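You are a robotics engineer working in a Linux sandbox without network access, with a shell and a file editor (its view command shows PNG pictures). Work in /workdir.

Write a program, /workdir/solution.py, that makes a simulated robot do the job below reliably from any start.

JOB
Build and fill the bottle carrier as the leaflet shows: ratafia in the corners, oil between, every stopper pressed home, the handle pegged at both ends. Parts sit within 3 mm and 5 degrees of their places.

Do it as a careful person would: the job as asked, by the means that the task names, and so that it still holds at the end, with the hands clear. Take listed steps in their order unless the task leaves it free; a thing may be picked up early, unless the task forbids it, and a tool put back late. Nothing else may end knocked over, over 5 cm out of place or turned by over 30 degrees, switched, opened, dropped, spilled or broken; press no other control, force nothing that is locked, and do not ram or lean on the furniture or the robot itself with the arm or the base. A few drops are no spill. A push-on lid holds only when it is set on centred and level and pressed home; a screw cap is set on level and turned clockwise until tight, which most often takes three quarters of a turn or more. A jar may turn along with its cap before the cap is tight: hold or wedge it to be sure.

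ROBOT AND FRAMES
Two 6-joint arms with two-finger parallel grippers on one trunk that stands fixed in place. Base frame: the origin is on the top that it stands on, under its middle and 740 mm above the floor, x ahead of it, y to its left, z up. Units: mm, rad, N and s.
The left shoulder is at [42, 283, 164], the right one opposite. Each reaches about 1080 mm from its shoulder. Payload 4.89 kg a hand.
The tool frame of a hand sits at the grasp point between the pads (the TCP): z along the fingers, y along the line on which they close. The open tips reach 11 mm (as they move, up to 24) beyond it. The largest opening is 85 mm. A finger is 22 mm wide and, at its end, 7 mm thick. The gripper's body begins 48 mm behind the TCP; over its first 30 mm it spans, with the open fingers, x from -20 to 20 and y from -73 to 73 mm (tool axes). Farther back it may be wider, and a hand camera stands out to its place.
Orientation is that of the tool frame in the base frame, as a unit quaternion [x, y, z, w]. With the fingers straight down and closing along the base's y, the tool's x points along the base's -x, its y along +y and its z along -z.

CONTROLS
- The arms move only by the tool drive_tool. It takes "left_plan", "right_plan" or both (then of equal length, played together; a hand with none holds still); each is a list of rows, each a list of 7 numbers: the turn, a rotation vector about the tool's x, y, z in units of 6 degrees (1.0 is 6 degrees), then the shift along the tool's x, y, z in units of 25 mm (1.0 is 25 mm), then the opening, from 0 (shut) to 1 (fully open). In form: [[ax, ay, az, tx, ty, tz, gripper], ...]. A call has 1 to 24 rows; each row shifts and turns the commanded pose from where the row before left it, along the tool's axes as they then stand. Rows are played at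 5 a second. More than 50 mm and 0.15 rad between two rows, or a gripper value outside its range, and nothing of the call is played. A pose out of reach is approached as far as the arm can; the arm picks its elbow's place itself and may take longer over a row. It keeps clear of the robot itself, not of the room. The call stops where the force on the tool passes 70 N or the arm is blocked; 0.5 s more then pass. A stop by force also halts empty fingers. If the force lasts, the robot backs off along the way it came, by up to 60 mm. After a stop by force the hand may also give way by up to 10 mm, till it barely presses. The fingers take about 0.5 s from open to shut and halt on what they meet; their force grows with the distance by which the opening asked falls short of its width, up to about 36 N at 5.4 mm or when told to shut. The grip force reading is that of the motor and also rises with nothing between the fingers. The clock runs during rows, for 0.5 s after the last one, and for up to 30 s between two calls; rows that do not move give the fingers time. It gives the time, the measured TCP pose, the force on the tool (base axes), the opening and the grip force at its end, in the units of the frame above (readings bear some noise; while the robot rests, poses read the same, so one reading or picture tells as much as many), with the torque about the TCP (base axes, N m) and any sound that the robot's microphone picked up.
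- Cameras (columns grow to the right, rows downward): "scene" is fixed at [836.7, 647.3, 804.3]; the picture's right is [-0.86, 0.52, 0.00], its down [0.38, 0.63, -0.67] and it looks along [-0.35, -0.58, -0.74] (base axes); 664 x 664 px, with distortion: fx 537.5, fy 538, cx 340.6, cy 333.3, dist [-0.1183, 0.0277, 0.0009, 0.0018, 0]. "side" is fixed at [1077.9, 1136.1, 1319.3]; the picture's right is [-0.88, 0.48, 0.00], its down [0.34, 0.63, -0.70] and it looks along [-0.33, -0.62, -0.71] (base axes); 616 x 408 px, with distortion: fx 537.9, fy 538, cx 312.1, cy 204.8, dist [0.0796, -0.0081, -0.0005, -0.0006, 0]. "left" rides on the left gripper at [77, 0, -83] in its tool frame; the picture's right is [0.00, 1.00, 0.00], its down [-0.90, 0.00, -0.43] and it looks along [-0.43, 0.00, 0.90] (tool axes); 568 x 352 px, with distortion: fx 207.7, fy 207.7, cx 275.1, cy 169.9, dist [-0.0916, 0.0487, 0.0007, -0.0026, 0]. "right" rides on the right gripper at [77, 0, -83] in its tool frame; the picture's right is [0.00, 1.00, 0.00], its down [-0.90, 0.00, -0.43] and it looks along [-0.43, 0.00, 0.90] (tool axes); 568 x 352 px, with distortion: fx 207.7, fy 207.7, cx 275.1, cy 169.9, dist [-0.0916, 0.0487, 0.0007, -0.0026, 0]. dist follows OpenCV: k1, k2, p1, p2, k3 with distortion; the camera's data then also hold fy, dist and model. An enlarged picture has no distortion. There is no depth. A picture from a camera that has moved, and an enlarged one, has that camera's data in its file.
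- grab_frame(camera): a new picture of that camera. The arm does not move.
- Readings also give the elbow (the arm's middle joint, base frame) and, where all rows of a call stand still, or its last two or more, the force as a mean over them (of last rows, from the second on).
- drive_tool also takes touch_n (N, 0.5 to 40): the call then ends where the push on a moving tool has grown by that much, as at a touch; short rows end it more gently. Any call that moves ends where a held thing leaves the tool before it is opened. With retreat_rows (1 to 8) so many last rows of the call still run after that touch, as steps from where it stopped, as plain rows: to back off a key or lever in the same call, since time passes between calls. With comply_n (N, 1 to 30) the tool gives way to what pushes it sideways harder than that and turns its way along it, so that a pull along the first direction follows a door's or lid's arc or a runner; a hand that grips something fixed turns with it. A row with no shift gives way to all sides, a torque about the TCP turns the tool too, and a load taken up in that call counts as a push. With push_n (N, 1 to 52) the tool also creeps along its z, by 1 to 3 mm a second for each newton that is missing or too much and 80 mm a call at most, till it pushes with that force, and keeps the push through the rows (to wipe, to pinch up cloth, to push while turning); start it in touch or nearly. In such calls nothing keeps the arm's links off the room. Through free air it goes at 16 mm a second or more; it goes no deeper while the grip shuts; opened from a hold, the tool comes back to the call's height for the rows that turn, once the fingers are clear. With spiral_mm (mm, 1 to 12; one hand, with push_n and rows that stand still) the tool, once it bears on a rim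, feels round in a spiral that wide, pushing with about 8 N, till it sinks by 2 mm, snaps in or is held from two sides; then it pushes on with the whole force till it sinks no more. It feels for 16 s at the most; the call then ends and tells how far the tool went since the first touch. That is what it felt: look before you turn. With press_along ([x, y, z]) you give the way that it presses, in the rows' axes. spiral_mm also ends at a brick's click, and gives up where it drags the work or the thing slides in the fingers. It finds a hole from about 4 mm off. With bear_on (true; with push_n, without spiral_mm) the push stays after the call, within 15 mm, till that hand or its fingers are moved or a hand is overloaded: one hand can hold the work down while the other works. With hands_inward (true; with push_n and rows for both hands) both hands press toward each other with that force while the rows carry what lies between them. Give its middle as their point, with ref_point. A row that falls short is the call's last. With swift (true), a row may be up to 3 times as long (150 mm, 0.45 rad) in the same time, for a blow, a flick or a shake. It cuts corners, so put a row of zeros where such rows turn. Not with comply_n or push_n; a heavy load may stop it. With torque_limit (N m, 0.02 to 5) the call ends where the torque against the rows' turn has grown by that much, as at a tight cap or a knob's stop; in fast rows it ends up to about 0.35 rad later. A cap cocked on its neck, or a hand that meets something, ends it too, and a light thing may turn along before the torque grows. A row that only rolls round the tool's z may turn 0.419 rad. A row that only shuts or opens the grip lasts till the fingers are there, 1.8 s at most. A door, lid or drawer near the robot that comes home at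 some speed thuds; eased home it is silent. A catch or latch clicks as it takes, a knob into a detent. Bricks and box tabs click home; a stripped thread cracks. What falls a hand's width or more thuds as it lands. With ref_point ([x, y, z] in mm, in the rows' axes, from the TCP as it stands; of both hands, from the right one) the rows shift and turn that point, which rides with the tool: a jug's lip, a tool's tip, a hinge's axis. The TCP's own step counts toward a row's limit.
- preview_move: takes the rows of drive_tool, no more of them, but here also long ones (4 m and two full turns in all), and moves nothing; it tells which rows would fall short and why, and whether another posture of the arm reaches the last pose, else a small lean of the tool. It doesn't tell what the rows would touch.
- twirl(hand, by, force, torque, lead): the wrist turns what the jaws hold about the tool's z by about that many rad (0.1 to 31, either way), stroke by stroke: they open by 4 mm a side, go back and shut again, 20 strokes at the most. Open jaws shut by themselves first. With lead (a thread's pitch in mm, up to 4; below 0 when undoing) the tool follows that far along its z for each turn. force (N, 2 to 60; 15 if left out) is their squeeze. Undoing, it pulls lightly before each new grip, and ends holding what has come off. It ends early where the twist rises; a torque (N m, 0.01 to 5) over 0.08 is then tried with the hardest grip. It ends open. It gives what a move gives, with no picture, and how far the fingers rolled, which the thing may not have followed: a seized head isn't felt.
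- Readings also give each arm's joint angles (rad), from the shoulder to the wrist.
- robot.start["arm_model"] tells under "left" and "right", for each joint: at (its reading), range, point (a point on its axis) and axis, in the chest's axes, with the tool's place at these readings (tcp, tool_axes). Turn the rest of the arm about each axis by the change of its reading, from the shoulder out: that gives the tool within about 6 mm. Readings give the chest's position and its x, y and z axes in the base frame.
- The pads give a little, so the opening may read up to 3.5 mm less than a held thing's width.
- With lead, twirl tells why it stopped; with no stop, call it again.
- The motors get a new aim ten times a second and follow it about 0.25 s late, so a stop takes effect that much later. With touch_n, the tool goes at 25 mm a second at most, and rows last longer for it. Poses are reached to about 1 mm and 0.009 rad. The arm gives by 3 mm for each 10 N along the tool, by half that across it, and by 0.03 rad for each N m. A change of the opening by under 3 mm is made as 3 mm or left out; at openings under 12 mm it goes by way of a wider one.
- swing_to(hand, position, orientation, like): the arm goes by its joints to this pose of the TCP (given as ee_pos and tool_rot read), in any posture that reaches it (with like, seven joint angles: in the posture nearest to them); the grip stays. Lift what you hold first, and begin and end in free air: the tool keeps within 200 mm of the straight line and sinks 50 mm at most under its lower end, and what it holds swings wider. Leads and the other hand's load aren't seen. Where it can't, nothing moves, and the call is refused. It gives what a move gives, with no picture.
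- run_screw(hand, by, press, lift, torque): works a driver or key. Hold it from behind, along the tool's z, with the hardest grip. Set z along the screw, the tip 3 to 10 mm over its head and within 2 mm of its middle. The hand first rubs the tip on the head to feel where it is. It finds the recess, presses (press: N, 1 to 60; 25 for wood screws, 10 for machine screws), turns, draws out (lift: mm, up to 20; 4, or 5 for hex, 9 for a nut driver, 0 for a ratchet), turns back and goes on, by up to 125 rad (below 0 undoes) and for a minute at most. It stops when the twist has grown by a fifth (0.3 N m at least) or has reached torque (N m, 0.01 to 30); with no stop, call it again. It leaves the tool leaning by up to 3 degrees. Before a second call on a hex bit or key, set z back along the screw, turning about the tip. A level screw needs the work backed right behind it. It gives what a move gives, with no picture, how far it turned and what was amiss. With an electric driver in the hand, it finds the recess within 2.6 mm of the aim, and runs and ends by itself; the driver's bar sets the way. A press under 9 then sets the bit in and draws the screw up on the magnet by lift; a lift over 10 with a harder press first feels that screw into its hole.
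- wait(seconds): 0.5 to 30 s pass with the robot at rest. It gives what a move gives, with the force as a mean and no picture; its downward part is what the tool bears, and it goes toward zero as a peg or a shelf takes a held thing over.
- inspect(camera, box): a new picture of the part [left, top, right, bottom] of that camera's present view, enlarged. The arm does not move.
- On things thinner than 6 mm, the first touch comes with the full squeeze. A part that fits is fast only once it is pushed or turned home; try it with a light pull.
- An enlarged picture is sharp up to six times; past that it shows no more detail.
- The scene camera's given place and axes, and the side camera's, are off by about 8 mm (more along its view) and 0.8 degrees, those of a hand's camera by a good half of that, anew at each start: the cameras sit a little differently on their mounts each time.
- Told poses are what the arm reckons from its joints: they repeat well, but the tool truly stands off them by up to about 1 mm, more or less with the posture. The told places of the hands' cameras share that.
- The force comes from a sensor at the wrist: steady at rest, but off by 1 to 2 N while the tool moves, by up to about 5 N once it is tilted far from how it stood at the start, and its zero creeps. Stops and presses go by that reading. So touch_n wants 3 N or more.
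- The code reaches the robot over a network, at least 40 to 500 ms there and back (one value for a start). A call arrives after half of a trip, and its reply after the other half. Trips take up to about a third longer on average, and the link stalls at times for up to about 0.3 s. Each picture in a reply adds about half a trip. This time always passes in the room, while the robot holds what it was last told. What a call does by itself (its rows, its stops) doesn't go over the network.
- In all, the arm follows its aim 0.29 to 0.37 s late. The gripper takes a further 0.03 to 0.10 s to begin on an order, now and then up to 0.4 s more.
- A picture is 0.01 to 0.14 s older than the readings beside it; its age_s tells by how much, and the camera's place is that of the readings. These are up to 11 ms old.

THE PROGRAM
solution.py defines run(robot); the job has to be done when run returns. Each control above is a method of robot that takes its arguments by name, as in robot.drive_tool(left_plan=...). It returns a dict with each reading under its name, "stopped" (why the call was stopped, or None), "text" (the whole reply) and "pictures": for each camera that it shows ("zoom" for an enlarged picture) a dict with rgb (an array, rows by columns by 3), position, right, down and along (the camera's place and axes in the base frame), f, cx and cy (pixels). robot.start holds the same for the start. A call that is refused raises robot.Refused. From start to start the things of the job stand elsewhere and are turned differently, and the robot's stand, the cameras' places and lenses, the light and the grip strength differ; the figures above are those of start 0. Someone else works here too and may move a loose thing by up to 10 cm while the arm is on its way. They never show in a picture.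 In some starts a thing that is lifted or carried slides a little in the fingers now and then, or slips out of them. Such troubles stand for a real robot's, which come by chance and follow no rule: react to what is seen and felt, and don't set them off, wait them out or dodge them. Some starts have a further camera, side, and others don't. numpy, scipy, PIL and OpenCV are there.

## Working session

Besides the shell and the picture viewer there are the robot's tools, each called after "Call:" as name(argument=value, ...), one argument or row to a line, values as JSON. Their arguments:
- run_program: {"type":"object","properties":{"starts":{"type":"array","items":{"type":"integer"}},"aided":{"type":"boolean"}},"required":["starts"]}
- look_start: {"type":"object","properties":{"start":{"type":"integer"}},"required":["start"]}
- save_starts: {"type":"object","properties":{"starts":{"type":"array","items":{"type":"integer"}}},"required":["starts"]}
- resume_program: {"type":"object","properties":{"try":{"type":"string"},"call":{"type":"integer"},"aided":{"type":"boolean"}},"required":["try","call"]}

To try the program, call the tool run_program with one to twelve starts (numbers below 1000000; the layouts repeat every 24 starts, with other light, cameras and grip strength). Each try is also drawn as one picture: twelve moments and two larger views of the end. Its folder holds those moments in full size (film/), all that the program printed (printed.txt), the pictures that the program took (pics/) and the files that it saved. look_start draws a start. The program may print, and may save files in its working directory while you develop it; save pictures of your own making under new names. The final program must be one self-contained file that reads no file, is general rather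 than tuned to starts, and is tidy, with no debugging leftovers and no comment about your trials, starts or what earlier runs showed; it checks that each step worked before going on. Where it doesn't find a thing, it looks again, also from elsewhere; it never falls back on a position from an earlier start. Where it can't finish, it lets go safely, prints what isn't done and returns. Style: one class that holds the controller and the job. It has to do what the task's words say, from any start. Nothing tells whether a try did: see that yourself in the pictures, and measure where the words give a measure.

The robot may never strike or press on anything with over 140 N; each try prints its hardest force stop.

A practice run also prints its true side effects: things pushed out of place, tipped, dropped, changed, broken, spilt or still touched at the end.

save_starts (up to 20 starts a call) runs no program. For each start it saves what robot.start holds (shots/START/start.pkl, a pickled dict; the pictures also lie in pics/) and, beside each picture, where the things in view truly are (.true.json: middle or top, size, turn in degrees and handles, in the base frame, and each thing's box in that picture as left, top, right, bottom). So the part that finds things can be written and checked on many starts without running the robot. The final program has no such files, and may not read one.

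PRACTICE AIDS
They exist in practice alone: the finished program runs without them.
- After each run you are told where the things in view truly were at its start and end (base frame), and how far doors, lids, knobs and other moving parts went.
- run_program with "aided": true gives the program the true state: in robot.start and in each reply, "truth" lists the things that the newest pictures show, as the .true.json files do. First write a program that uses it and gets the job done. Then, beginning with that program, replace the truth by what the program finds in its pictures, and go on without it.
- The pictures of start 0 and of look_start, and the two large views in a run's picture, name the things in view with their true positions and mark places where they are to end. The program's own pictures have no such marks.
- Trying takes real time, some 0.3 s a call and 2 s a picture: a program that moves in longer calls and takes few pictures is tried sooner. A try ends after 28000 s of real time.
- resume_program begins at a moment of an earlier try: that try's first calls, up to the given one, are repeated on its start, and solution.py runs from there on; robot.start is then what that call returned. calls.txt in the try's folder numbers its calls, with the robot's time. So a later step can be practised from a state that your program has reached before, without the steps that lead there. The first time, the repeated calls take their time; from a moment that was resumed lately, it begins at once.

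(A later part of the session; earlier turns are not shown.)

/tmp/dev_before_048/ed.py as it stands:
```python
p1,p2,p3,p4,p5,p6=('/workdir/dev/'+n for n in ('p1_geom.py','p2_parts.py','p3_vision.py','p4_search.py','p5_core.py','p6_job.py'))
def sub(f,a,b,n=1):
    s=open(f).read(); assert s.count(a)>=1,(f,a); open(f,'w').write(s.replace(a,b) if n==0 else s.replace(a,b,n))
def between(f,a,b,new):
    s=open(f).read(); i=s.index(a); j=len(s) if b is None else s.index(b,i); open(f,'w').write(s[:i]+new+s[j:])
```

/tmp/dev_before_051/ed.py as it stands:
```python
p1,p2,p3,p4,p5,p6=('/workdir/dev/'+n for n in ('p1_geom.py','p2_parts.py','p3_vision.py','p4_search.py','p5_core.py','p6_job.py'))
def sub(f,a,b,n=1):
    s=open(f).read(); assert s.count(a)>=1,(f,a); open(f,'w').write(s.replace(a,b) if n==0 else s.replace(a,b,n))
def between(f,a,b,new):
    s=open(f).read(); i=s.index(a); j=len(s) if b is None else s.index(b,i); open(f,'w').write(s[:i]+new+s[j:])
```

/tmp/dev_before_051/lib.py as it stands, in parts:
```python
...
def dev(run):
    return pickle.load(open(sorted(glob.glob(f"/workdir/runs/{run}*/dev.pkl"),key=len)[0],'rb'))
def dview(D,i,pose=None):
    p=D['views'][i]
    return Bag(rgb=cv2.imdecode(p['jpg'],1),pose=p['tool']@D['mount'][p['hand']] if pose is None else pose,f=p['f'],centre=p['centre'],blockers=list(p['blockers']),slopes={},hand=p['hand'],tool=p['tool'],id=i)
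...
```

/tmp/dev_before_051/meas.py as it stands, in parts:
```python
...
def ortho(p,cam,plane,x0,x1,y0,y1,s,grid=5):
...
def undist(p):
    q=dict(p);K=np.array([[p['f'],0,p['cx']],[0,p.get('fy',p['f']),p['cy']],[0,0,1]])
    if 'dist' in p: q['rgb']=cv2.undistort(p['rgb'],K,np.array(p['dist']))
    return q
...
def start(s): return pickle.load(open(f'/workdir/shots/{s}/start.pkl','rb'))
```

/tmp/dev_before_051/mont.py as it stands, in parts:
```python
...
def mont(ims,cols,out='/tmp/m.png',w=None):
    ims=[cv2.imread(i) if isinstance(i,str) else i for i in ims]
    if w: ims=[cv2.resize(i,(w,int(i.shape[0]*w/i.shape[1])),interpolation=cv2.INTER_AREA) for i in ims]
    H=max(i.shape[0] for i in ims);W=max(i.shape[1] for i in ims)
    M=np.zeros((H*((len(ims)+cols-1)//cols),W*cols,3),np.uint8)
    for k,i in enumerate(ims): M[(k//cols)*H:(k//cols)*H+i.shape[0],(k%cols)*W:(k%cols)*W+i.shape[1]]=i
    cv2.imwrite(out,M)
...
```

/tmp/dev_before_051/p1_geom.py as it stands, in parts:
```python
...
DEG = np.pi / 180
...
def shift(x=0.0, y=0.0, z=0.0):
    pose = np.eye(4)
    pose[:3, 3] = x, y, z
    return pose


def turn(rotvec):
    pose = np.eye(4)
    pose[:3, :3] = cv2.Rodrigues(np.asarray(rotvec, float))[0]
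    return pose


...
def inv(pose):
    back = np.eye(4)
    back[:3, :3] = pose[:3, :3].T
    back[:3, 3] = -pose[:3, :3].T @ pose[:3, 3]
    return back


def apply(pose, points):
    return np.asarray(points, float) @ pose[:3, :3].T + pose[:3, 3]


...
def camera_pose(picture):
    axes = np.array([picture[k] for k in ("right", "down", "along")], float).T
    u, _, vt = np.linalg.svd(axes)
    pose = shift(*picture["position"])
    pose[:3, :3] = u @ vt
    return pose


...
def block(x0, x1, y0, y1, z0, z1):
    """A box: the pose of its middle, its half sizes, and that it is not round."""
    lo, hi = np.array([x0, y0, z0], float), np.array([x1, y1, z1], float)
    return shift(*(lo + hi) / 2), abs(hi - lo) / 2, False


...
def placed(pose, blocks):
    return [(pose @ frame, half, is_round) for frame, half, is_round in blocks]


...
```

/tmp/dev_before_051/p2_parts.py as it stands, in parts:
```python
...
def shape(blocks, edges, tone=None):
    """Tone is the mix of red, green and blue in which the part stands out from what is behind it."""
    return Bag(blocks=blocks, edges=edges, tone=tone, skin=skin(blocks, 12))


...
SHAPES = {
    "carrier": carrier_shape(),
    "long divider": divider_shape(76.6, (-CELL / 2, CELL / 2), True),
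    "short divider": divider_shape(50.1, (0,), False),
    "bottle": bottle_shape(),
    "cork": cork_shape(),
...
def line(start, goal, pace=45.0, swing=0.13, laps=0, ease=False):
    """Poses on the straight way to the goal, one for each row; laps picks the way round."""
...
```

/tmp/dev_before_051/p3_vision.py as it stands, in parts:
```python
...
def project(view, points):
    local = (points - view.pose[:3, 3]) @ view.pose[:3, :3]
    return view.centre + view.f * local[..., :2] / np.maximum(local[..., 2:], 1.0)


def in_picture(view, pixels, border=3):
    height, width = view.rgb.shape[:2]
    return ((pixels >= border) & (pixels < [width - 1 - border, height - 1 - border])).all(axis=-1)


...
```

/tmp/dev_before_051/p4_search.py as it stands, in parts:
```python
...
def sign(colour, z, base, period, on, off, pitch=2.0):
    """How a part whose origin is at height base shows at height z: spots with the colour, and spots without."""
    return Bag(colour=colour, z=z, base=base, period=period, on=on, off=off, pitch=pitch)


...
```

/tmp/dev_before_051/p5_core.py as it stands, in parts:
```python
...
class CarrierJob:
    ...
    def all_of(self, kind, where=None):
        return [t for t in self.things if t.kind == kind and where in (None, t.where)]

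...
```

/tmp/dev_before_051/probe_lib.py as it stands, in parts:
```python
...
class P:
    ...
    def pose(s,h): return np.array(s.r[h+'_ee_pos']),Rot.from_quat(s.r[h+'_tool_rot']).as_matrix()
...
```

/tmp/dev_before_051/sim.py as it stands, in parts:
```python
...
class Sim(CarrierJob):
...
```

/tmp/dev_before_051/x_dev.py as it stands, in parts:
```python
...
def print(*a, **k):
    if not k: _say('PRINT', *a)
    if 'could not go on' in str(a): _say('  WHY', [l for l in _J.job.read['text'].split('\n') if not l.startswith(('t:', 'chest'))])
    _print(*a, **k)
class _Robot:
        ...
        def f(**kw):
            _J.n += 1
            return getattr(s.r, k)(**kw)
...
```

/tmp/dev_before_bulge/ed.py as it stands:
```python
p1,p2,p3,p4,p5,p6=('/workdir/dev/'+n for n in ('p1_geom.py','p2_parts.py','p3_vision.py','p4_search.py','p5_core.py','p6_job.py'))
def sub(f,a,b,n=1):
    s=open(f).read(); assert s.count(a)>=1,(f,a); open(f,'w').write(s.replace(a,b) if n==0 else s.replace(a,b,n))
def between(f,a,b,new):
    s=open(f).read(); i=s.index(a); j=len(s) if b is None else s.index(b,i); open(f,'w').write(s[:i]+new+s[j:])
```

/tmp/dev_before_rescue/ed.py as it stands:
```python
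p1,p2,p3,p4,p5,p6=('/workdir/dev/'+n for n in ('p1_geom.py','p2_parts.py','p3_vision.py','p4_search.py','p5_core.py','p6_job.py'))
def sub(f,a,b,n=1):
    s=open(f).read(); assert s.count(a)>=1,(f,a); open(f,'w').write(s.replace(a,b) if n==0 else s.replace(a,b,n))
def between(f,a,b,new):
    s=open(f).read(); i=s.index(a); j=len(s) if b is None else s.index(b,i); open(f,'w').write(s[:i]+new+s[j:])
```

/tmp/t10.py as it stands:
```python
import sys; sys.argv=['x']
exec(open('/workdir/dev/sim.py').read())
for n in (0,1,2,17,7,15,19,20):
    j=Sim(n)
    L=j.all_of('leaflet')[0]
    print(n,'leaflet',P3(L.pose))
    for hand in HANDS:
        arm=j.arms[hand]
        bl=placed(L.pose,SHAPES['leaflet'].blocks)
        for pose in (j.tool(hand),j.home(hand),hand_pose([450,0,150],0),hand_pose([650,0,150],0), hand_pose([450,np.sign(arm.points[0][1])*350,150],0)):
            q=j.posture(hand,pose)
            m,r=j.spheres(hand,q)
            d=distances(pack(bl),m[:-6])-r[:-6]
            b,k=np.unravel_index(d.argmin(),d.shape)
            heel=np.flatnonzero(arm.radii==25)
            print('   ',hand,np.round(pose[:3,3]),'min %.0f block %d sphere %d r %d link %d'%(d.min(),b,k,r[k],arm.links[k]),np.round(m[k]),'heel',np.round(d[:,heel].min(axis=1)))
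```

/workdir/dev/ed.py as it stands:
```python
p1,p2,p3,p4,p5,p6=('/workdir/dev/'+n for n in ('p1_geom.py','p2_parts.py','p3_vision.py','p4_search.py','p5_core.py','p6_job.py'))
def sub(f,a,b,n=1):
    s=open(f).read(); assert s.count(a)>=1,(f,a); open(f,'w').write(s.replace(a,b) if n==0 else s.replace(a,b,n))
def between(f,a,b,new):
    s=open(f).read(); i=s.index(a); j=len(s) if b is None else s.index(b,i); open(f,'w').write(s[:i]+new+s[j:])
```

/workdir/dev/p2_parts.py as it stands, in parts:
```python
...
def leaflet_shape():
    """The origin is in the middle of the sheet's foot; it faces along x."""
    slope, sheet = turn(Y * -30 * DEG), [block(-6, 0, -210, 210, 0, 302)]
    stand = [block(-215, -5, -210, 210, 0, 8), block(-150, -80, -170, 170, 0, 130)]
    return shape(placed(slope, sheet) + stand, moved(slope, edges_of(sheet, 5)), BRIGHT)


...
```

```bash
cd /workdir; export OMP_NUM_THREADS=1 OPENBLAS_NUM_THREADS=1; cat > /tmp/t11.py <<'E'
import sys; sys.argv=['x']
exec(open('/workdir/dev/sim.py').read())
def pj(p,P):
    cam=camera_pose(p); c=apply(inv(cam),P)
    K=np.array([[p['f'],0,p['cx']],[0,p.get('fy',p['f']),p['cy']],[0,0,1]])
    return cv2.projectPoints(c,np.zeros(3),np.zeros(3),K,np.array(p.get('dist',np.zeros(5))))[0][:,0]
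ims=[]
for n,cam in ((15,'scene'),(15,'side'),(0,'scene'),(1,'scene')):
    st=start(n)
    if cam not in st['pictures']: continue
    p=st['pictures'][cam]; j=Sim(n); L=j.all_of('leaflet')[0]
    z=3
    im=cv2.resize(p['rgb'][:,:,::-1],None,fx=z,fy=z,interpolation=cv2.INTER_CUBIC)
    raw=im.copy()
    allp=[]
    for b in placed(L.pose,SHAPES['leaflet'].blocks):
        C=np.array([[x,y,zz] for x in (-1,1) for y in (-1,1) for zz in (-1,1)])*b[1]
        uv=(pj(p,apply(b[0],C))+.5)*z; allp.append(uv)
        for a in range(8):
            for c in (1,2,4):
                if a&c==0: cv2.line(im,tuple(uv[a].astype(int).tolist()),tuple(uv[a|c].astype(int).tolist()),(0,255,255),1)
    u=np.vstack(allp); m=(u.min(0)+u.max(0))/2; x0,y0=np.clip(m-400,0,np.array(im.shape[1::-1])-800).astype(int)
    ims.append(im[y0:y0+800,x0:x0+800])
mont(ims,2)
E
python3 /tmp/t11.py
```

```text
(no output)
```

View /tmp/m.png

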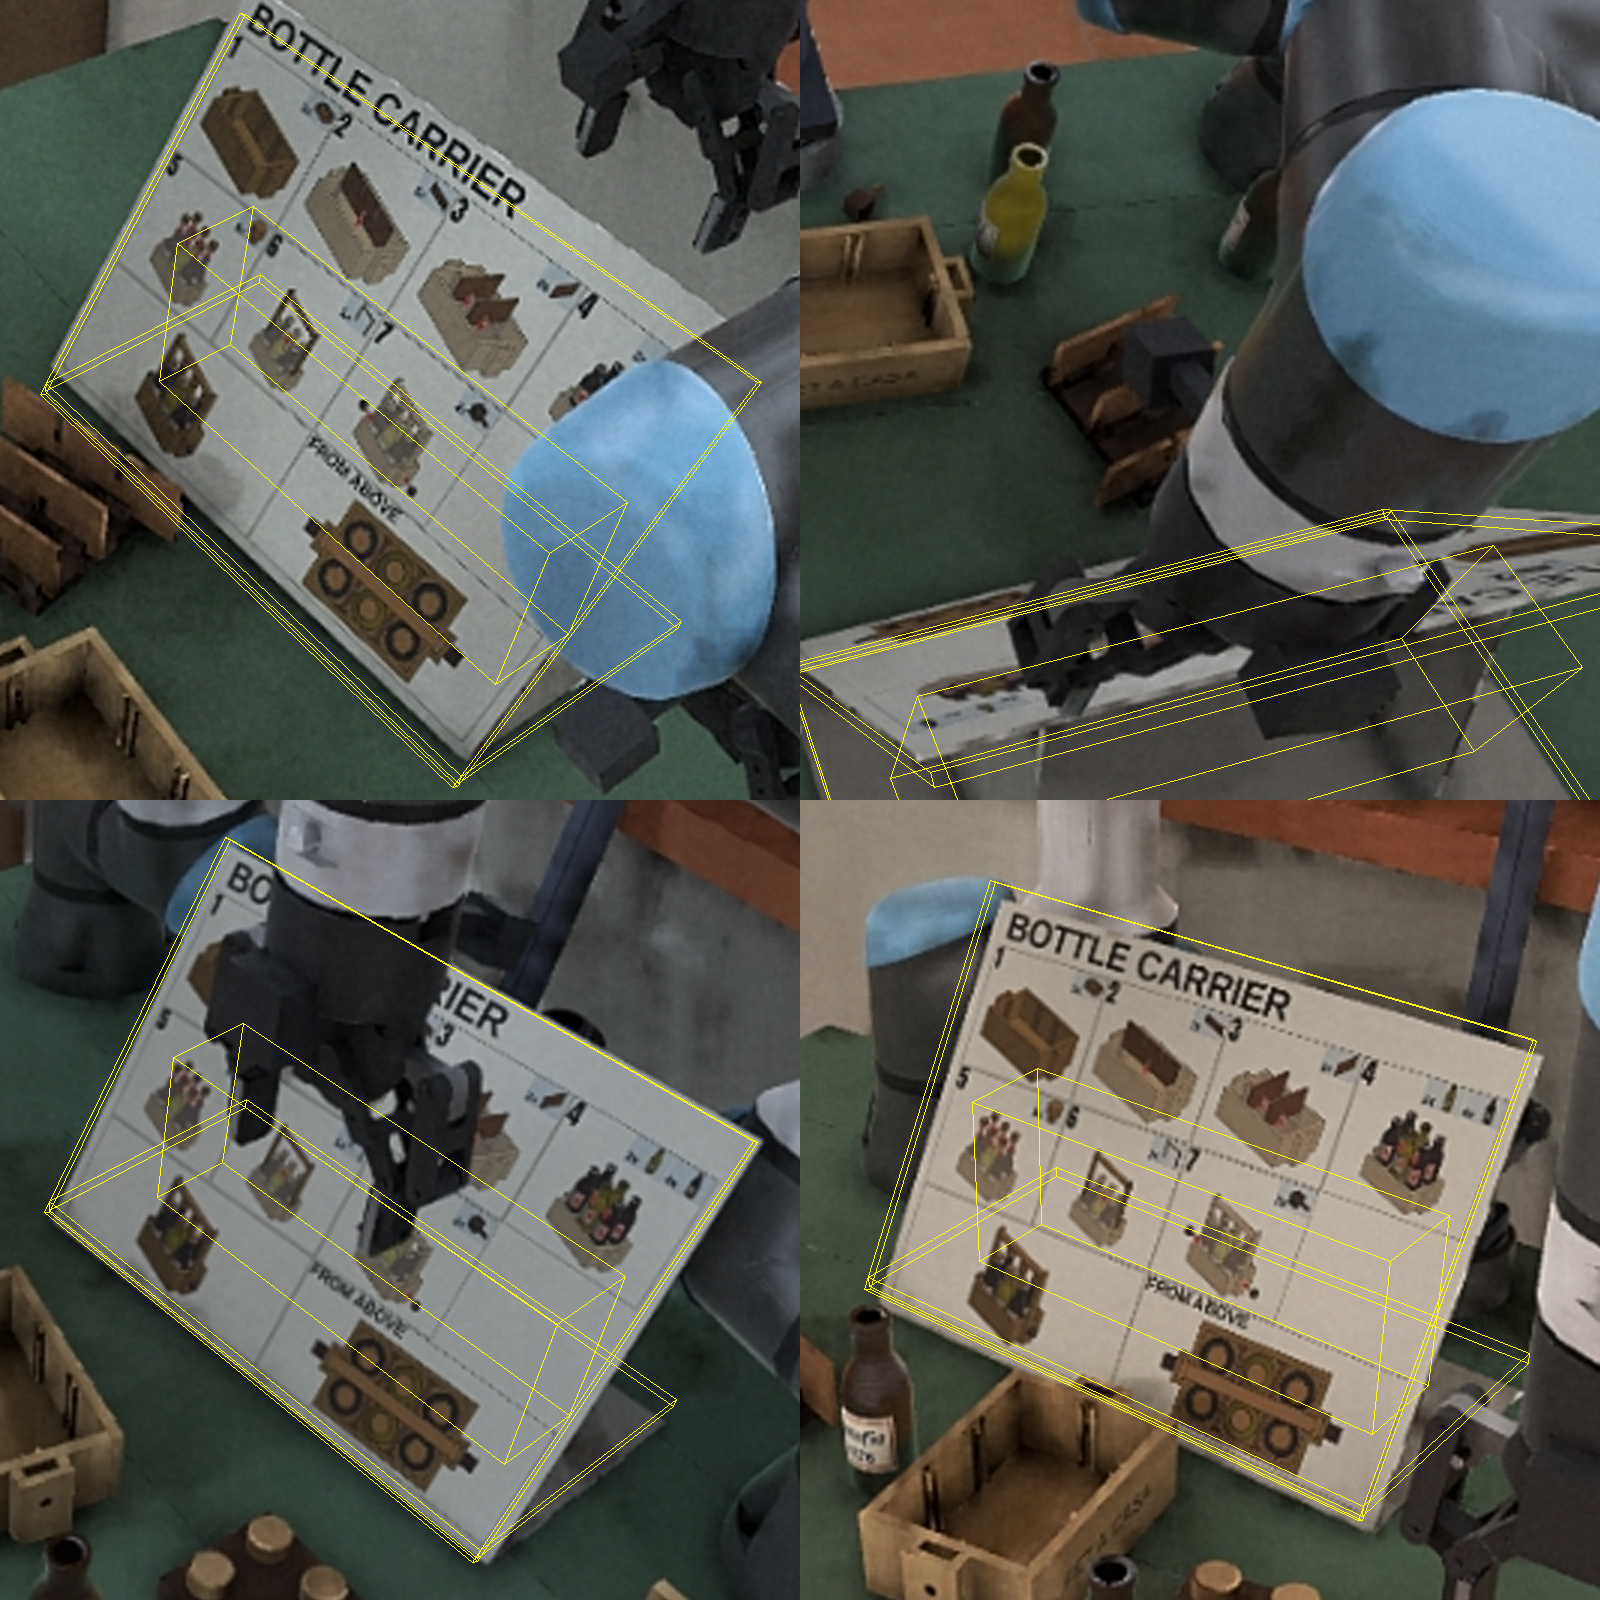

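```bash
cd /workdir; export OMP_NUM_THREADS=1 OPENBLAS_NUM_THREADS=1; cat > /tmp/t12.py <<'E'
import sys; sys.argv=['x']
exec(open('/workdir/dev/sim.py').read())
# hand-camera views that see the back of the leaflet
best=[]
for run in ['047_start159','047_start144','047_start97','047_start66','047_start67','047_start68','047_start69','047_start71','049_start159']:
    try: D=dev(run)
    except Exception as e: continue
    L=[t for t in D['things'] if t.kind=='leaflet'][0]
    for i,p in D['views'].items():
        cam=p['tool']@p['mount']; c=apply(inv(L.pose),cam[:3,3])
        v=Bag(pose=cam,f=p['f'],centre=p['centre'],rgb=np.zeros((352,568,3)))
        pt=apply(L.pose,[-110,np.sign(c[1])*150,60])
        n=np.array([np.cos(30*DEG),0,np.sin(30*DEG)])
        # does the ray pass the sheet?
        q=np.array([-110,np.sign(c[1])*150,60.]); t=(0-q@n)/((c-q)@n); hit=q+(c-q)*t
        free=not(0<t<1 and abs(hit[1])<210 and hit[2]<262)
        if free and apply(inv(cam),pt)[2]>50 and in_picture(v,project(v,pt),30): best.append((run,i,np.round(c)))
for b in best[:60]: print(b)
E
python3 /tmp/t12.py
```

```text
('047_start159', 13, array([-29., 461., 512.]))
('047_start159', 14, array([-29., 461., 512.]))
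('047_start159', 48, array([-30., 461., 514.]))
('047_start159', 139, array([-29., 460., 513.]))
('047_start159', 164, array([-29., 460., 513.]))
('047_start159', 183, array([203., 743., 409.]))
('047_start159', 198, array([-29., 460., 513.]))
```

```bash
cd /workdir; export OMP_NUM_THREADS=1 OPENBLAS_NUM_THREADS=1; cat > /tmp/t13.py <<'E'
import sys; sys.argv=['x']
exec(open('/workdir/dev/sim.py').read())
def pj(p,P):
    cam=camera_pose(p); c=apply(inv(cam),P)
    K=np.array([[p['f'],0,p['cx']],[0,p.get('fy',p['f']),p['cy']],[0,0,1]])
    return cv2.projectPoints(c,np.zeros(3),np.zeros(3),K,np.array(p.get('dist',np.zeros(5))))[0][:,0]
ims=[]
D=dev('047_start159'); L=[t for t in D['things'] if t.kind=='leaflet'][0]
def boxes(im,f,z):
    for b in placed(L.pose,SHAPES['leaflet'].blocks):
        C=np.array([[x,y,zz] for x in (-1,1) for y in (-1,1) for zz in (-1,1)])*b[1]
        uv=(f(apply(b[0],C))+.5)*z
        for a in range(8):
            for c in (1,2,4):
                if a&c==0: cv2.line(im,tuple(uv[a].astype(int).tolist()),tuple(uv[a|c].astype(int).tolist()),(0,255,255),1)
for i in (13,183):
    v=dview(D,i); im=cv2.resize((255*(v.rgb[:,:,::-1]/255.)**.7).astype('u1'),None,fx=1.6,fy=1.6,interpolation=cv2.INTER_CUBIC); boxes(im,lambda P:project(v,P),1.6); ims.append(im)
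p=start(15)['pictures']['side']; im=cv2.resize((255*(p['rgb'][:,:,::-1]/255.)**.7).astype('u1'),None,fx=1.6,fy=1.6,interpolation=cv2.INTER_CUBIC); print(im.shape, camera_pose(p)[:3,3], apply(inv(L.pose),camera_pose(p)[:3,3])); boxes(im,lambda P:pj(p,P),1.6); ims.append(im)
mont(ims,2)
E
python3 /tmp/t13.py
```

```text
(653, 986, 3) [ 738.1 -196.5  857.6] [-310.51  355.88  857.6 ]
```

View /tmp/m.png

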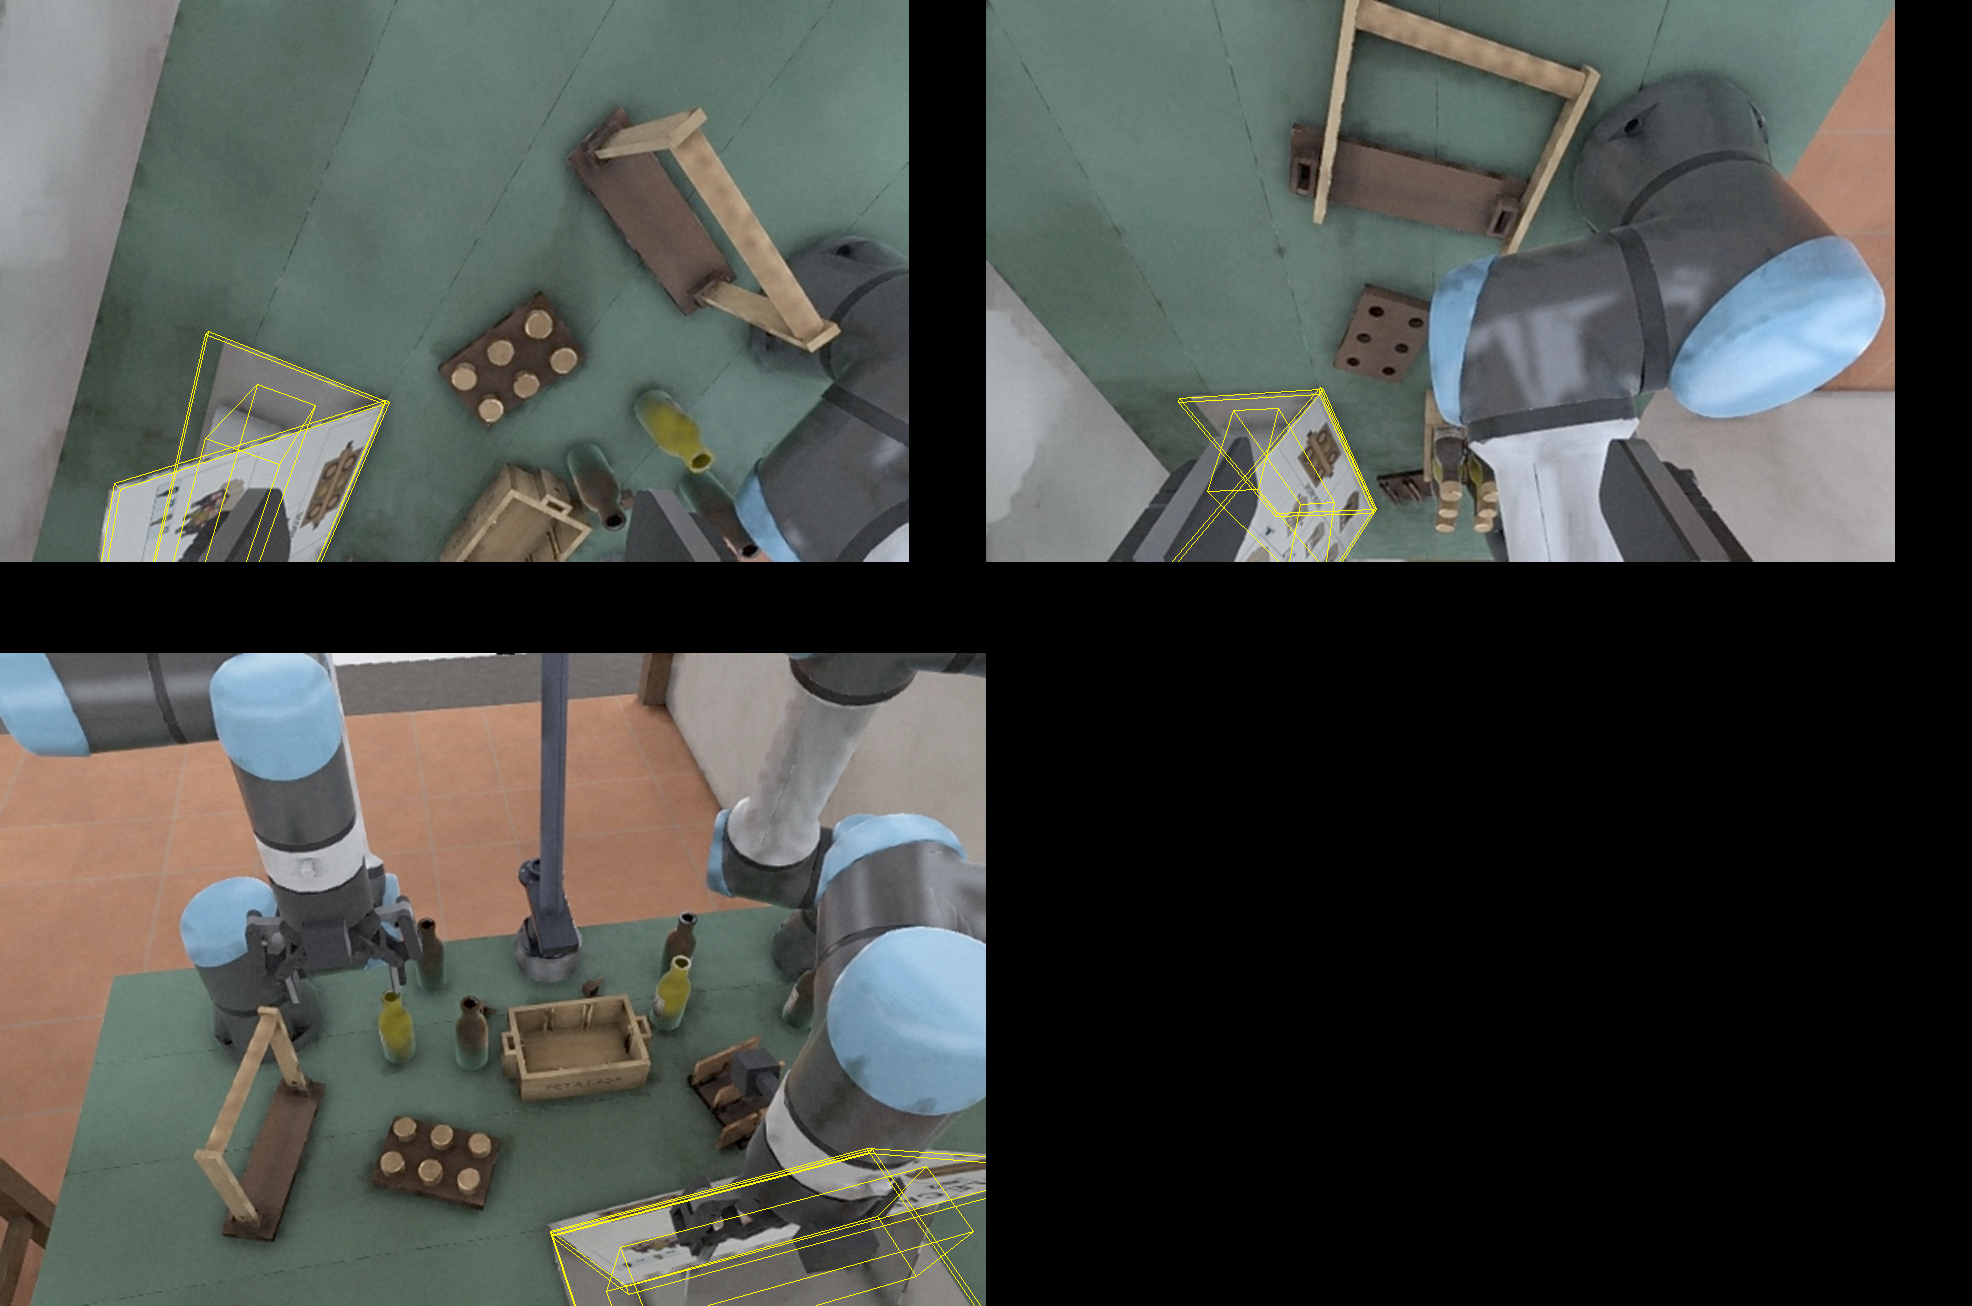

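```bash
cd /workdir; export OMP_NUM_THREADS=1 OPENBLAS_NUM_THREADS=1; cat > /tmp/t14.py <<'E'
import sys; sys.argv=['x']
exec(open('/workdir/dev/sim.py').read())
D=dev('047_start159'); L=[t for t in D['things'] if t.kind=='leaflet'][0]
ims=[]
for i in (13,139):
    v=dview(D,i)
    p=dict(rgb=v.rgb,f=v.f,cx=v.centre[0],cy=v.centre[1])
    ims.append(ortho(p,v.pose,L.pose@shift(z=3),-240,20,0,240,3,20))
p=undist(start(15)['pictures']['side'])
ims.append(ortho(p,camera_pose(p),L.pose@shift(z=3),-240,20,-240,240,2,20))
im=cv2.resize((255*(p['rgb'][300:,330:,::-1]/255.)**.7).astype('u1'),None,fx=3,fy=3,interpolation=cv2.INTER_CUBIC); ims.append(im)
mont(ims,2)
E
python3 /tmp/t14.py
```

```text
(no output)
```

View /tmp/m.png

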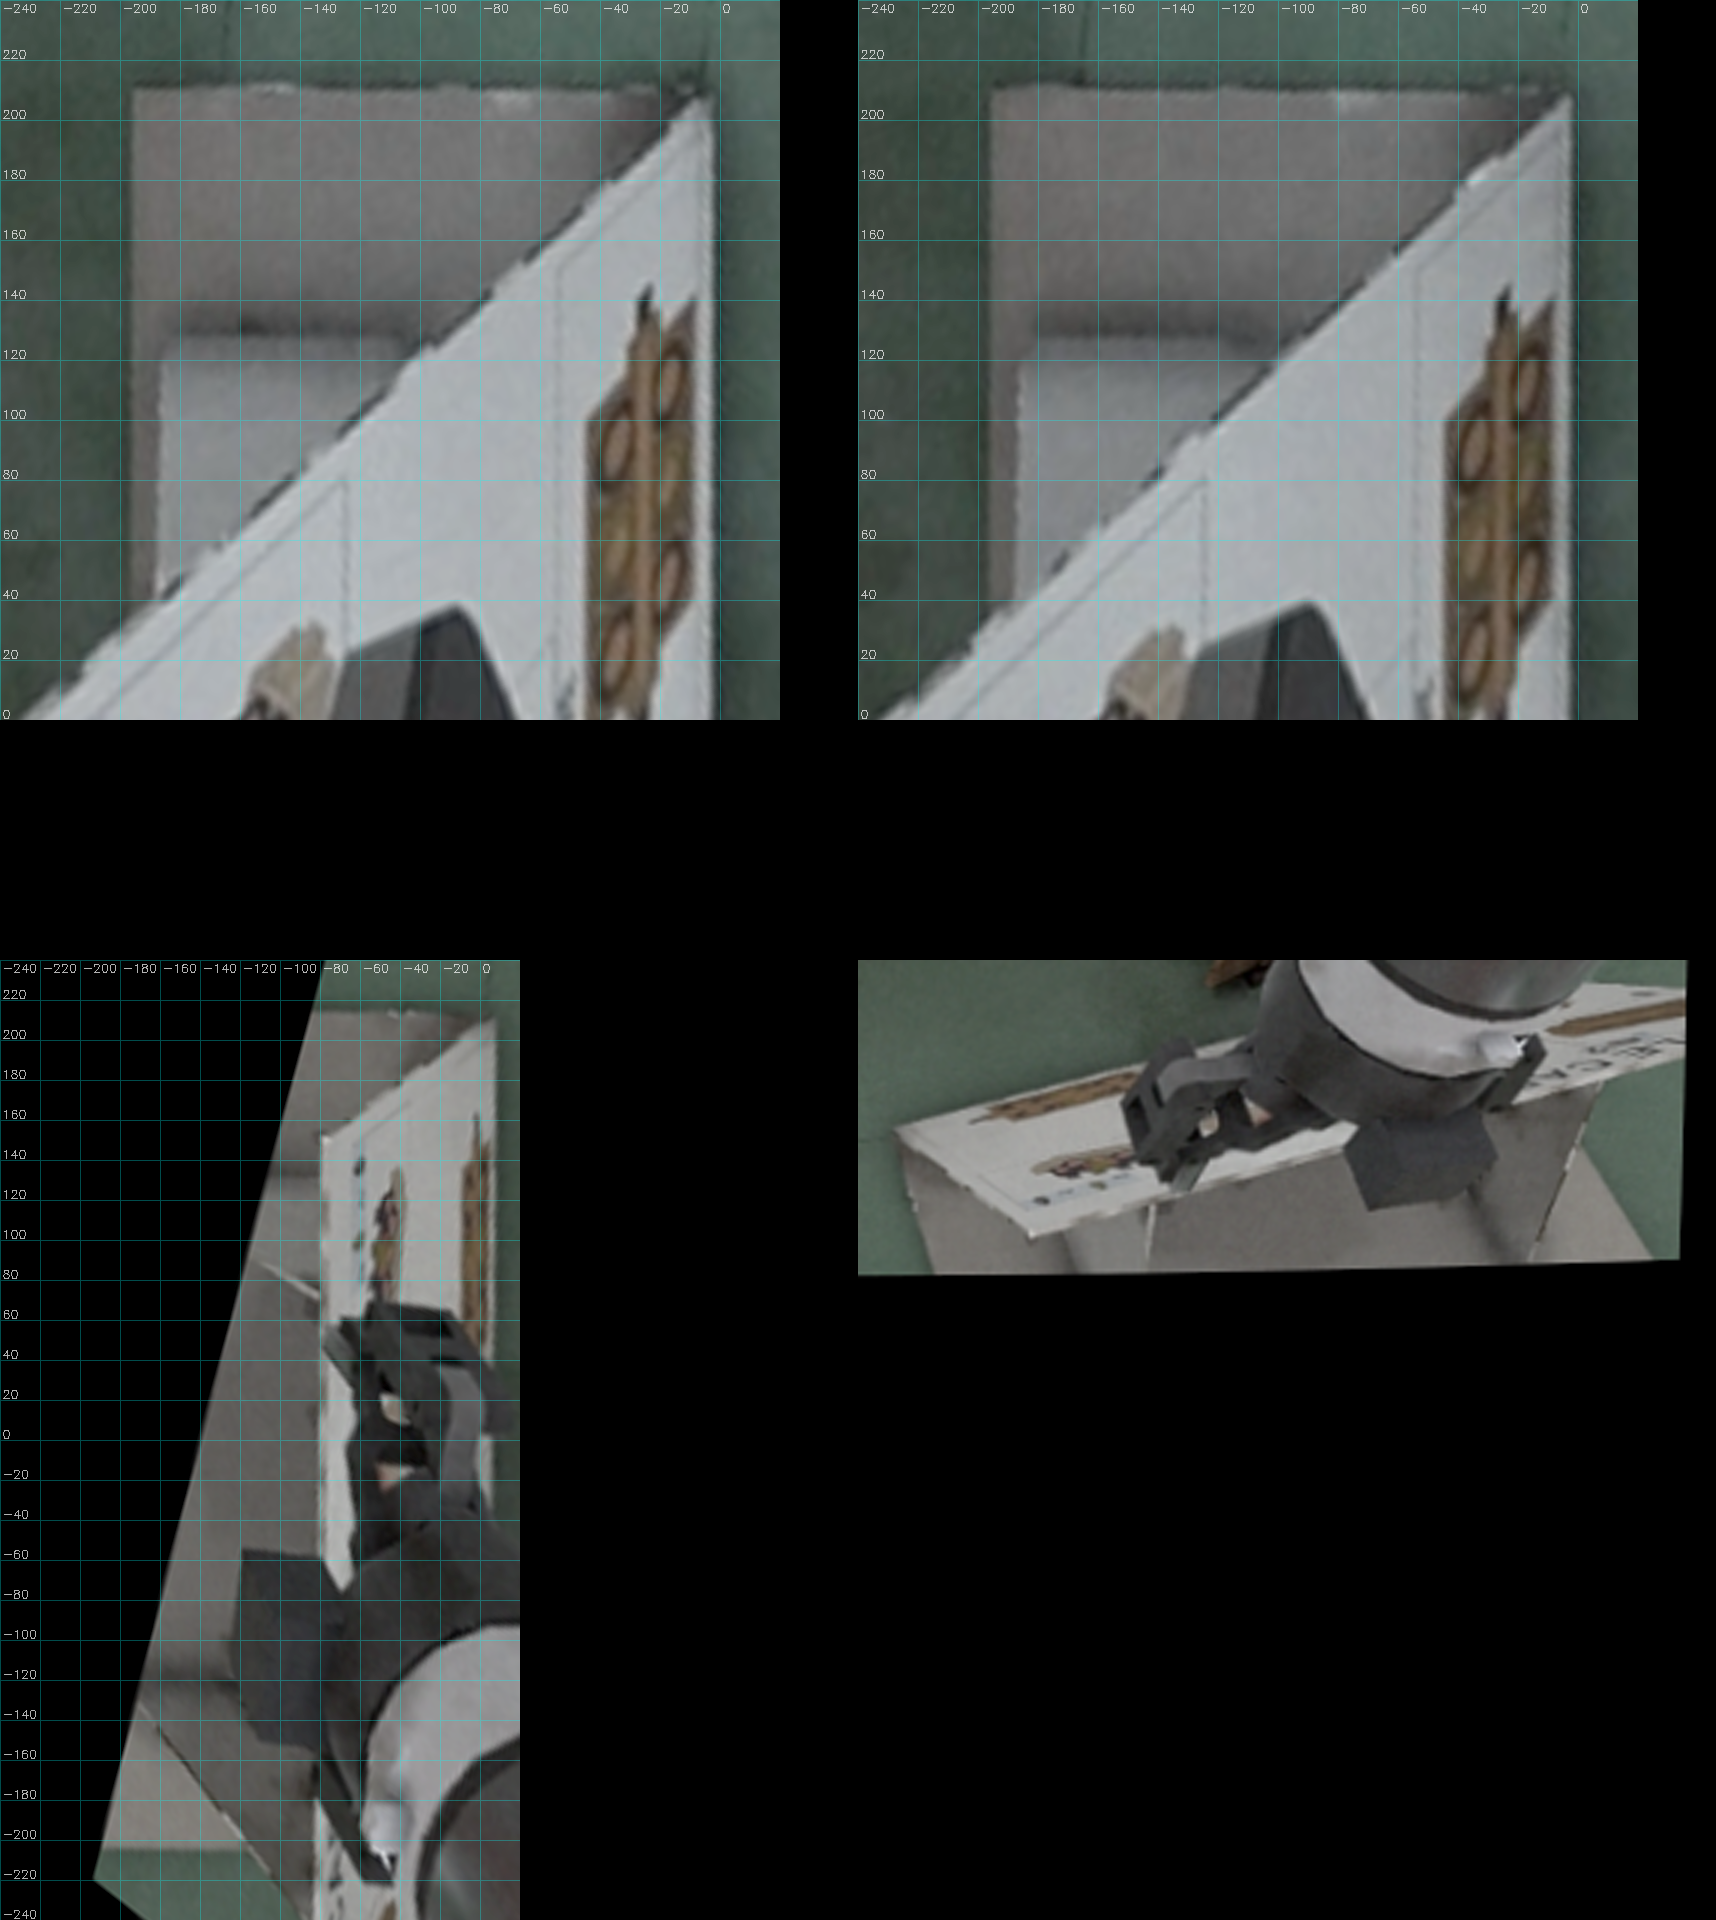

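```bash
cd /workdir; export OMP_NUM_THREADS=1 OPENBLAS_NUM_THREADS=1; python3 - <<'E'
exec(open('/workdir/dev/ed.py').read())
sub(p2,"""    stand = [block(-215, -5, -210, 210, 0, 8), block(-150, -80, -170, 170, 0, 130)]
    return shape(placed(slope, sheet) + stand,""","""    prop = placed(shift(x=-184) @ turn(Y * 17.4 * DEG), [block(-2, 20, -128, 128, 0, 205)])
    return shape(placed(slope, sheet) + prop + [block(-200, -5, -210, 210, 0, 8)],""")
E
python3 /tmp/t10.py | grep -v "min [0-9][0-9][0-9]\|min [4-9][0-9]"
```

```text
0 leaflet (278.2 88.0 0.0 | 6.84 tilt 0.00)
    left [411. 238. 345.] min 22 block 0 sphere 13 r 65 link 1 [ 24. 263. 215.] heel [ 41.  33. 101.]
    left [410. 256. 510.] min 12 block 0 sphere 13 r 65 link 1 [ 36. 262. 216.] heel [39. 32. 98.]
    left [450.   0. 150.] min 39 block 0 sphere 22 r 53 link 1 [  8. 289. 274.] heel [116. 110.  90.]
    left [650.   0. 150.] min -19 block 0 sphere 23 r 53 link 1 [ 75. 261. 281.] heel [120. 102.  83.]
    left [450. 350. 150.] min -25 block 0 sphere 13 r 65 link 1 [ 78. 261. 216.] heel [10. 38. 95.]
1 leaflet (278.3 -110.2 0.0 | -3.10 tilt 0.00)
    right [ 515. -223.  304.] min 21 block 0 sphere 21 r 53 link 1 [  39. -284.  249.] heel [64. 22. 89.]
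    right [ 410. -256.  510.] min 11 block 1 sphere 17 r 25 link 1 [  95. -250.  131.] heel [49. 11. 98.]
    right [650.   0. 150.] min -8 block 0 sphere 23 r 53 link 1 [  75. -261.  281.] heel [128.  95.  82.]
    right [ 450. -350.  150.] min -13 block 0 sphere 13 r 65 link 1 [  78. -261.  216.] heel [22.  8. 95.]
2 leaflet (271.3 -98.0 0.0 | 6.08 tilt 0.00)
    right [ 500. -253.  337.] min 20 block 1 sphere 17 r 25 link 1 [  93. -250.  125.] heel [74. 20. 92.]
    right [ 410. -256.  510.] min 19 block 1 sphere 17 r 25 link 1 [  95. -249.  130.] heel [70. 19. 97.]
    right [450.   0. 150.] min 39 block 2 sphere 0 r 66 link 0 [  60. -420.   44.] heel [146. 103. 100.]
    right [650.   0. 150.] min 8 block 0 sphere 23 r 53 link 1 [  75. -261.  281.] heel [150. 101.  95.]
    right [ 450. -350.  150.] min -2 block 1 sphere 17 r 25 link 1 [ 135. -263.  128.] heel [38. -2. 95.]
17 leaflet (266.9 -74.9 0.0 | 0.49 tilt 0.00)
    right [ 549. -114.  346.] min 28 block 0 sphere 22 r 53 link 1 [  34. -283.  276.] heel [96. 64. 84.]
    right [ 410. -256.  510.] min 23 block 0 sphere 13 r 65 link 1 [  36. -261.  216.] heel [52. 27. 98.]
    right [650.   0. 150.] min -9 block 0 sphere 23 r 53 link 1 [  75. -261.  281.] heel [132. 101.  87.]
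    right [ 450. -350.  150.] min -14 block 0 sphere 13 r 65 link 1 [  78. -261.  216.] heel [21. 34. 95.]
7 leaflet (273.1 -100.5 0.0 | 0.01 tilt 0.00)
    right [ 597. -174.  279.] min 11 block 0 sphere 22 r 53 link 1 [  55. -280.  275.] heel [89. 41. 81.]
    right [ 410. -256.  510.] min 13 block 1 sphere 17 r 25 link 1 [  95. -250.  131.] heel [54. 13. 98.]
    right [650.   0. 150.] min -5 block 0 sphere 23 r 53 link 1 [  75. -261.  281.] heel [133.  96.  85.]
    right [ 450. -350.  150.] min -10 block 0 sphere 13 r 65 link 1 [  78. -261.  216.] heel [25. 10. 95.]
15 leaflet (394.9 124.9 0.0 | -173.93 tilt 0.00)
    left [450. 350. 150.] min 34 block 0 sphere 71 r 44 link 5 [450. 350. 292.] heel [251. 330. 252.]
19 leaflet (295.2 -110.7 0.0 | 1.41 tilt 0.00)
    right [ 474. -301.  312.] min 14 block 1 sphere 17 r 25 link 1 [ 114. -255.  130.] heel [64. 14. 97.]
    right [ 410. -256.  510.] min 31 block 1 sphere 17 r 25 link 1 [  95. -250.  131.] heel [77. 31. 98.]
    right [650.   0. 150.] min 18 block 0 sphere 24 r 53 link 1 [  89. -255.  304.] heel [156. 112.  99.]
    right [ 450. -350.  150.] min 2 block 1 sphere 17 r 25 link 1 [ 134. -263.  128.] heel [47.  2. 95.]
20 leaflet (284.2 58.8 0.0 | 2.53 tilt 0.00)
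    left [514. 225. 311.] min 27 block 0 sphere 13 r 65 link 1 [ 37. 262. 217.] heel [74. 59. 89.]
    left [410. 256. 510.] min 29 block 0 sphere 13 r 65 link 1 [ 36. 261. 216.] heel [59. 53. 97.]
    left [650.   0. 150.] min -3 block 0 sphere 23 r 53 link 1 [ 75. 261. 281.] heel [143. 123.  96.]
    left [450. 350. 150.] min -9 block 0 sphere 13 r 65 link 1 [ 78. 261. 216.] heel [26. 58. 95.]
```

```bash
cd /workdir; export OMP_NUM_THREADS=1 OPENBLAS_NUM_THREADS=1; python3 - <<'E'
exec(open('/workdir/dev/ed.py').read())
sub(p2,"[block(-2, 20, -128, 128, 0, 205)]","[block(-2, 2, -128, 128, 0, 210)]")
E
(nohup python3 dev/sim.py 0 1 2 17 7 19 20 21 23 18 8 6 3 4 5 9 10 11 12 13 14 15 16 22 > /tmp/sim_all.txt 2>&1 &); cat /tmp/t6.py; python3 /tmp/t6.py 052_start144 0 2
```

```text
exec(open('/workdir/dev/lib.py').read())
D=dev(sys.argv[1]); ims=[]
for k in map(int,sys.argv[2:]):
    f=D['fits'][k]
    for i,pose in f["views"][::max(1,len(f["views"])-1)][:2]:
        v=dview(D,i,pose); ims.append(draw(v,[(SHAPES[f['kind']],f['pose'],f['blockers'])],1))
        e=evidence(f['kind'],v,D['table'],f['blockers']); ims.append(cv2.cvtColor(((e+1)*127).astype('u1'),cv2.COLOR_GRAY2BGR))
mont(ims,4)
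```

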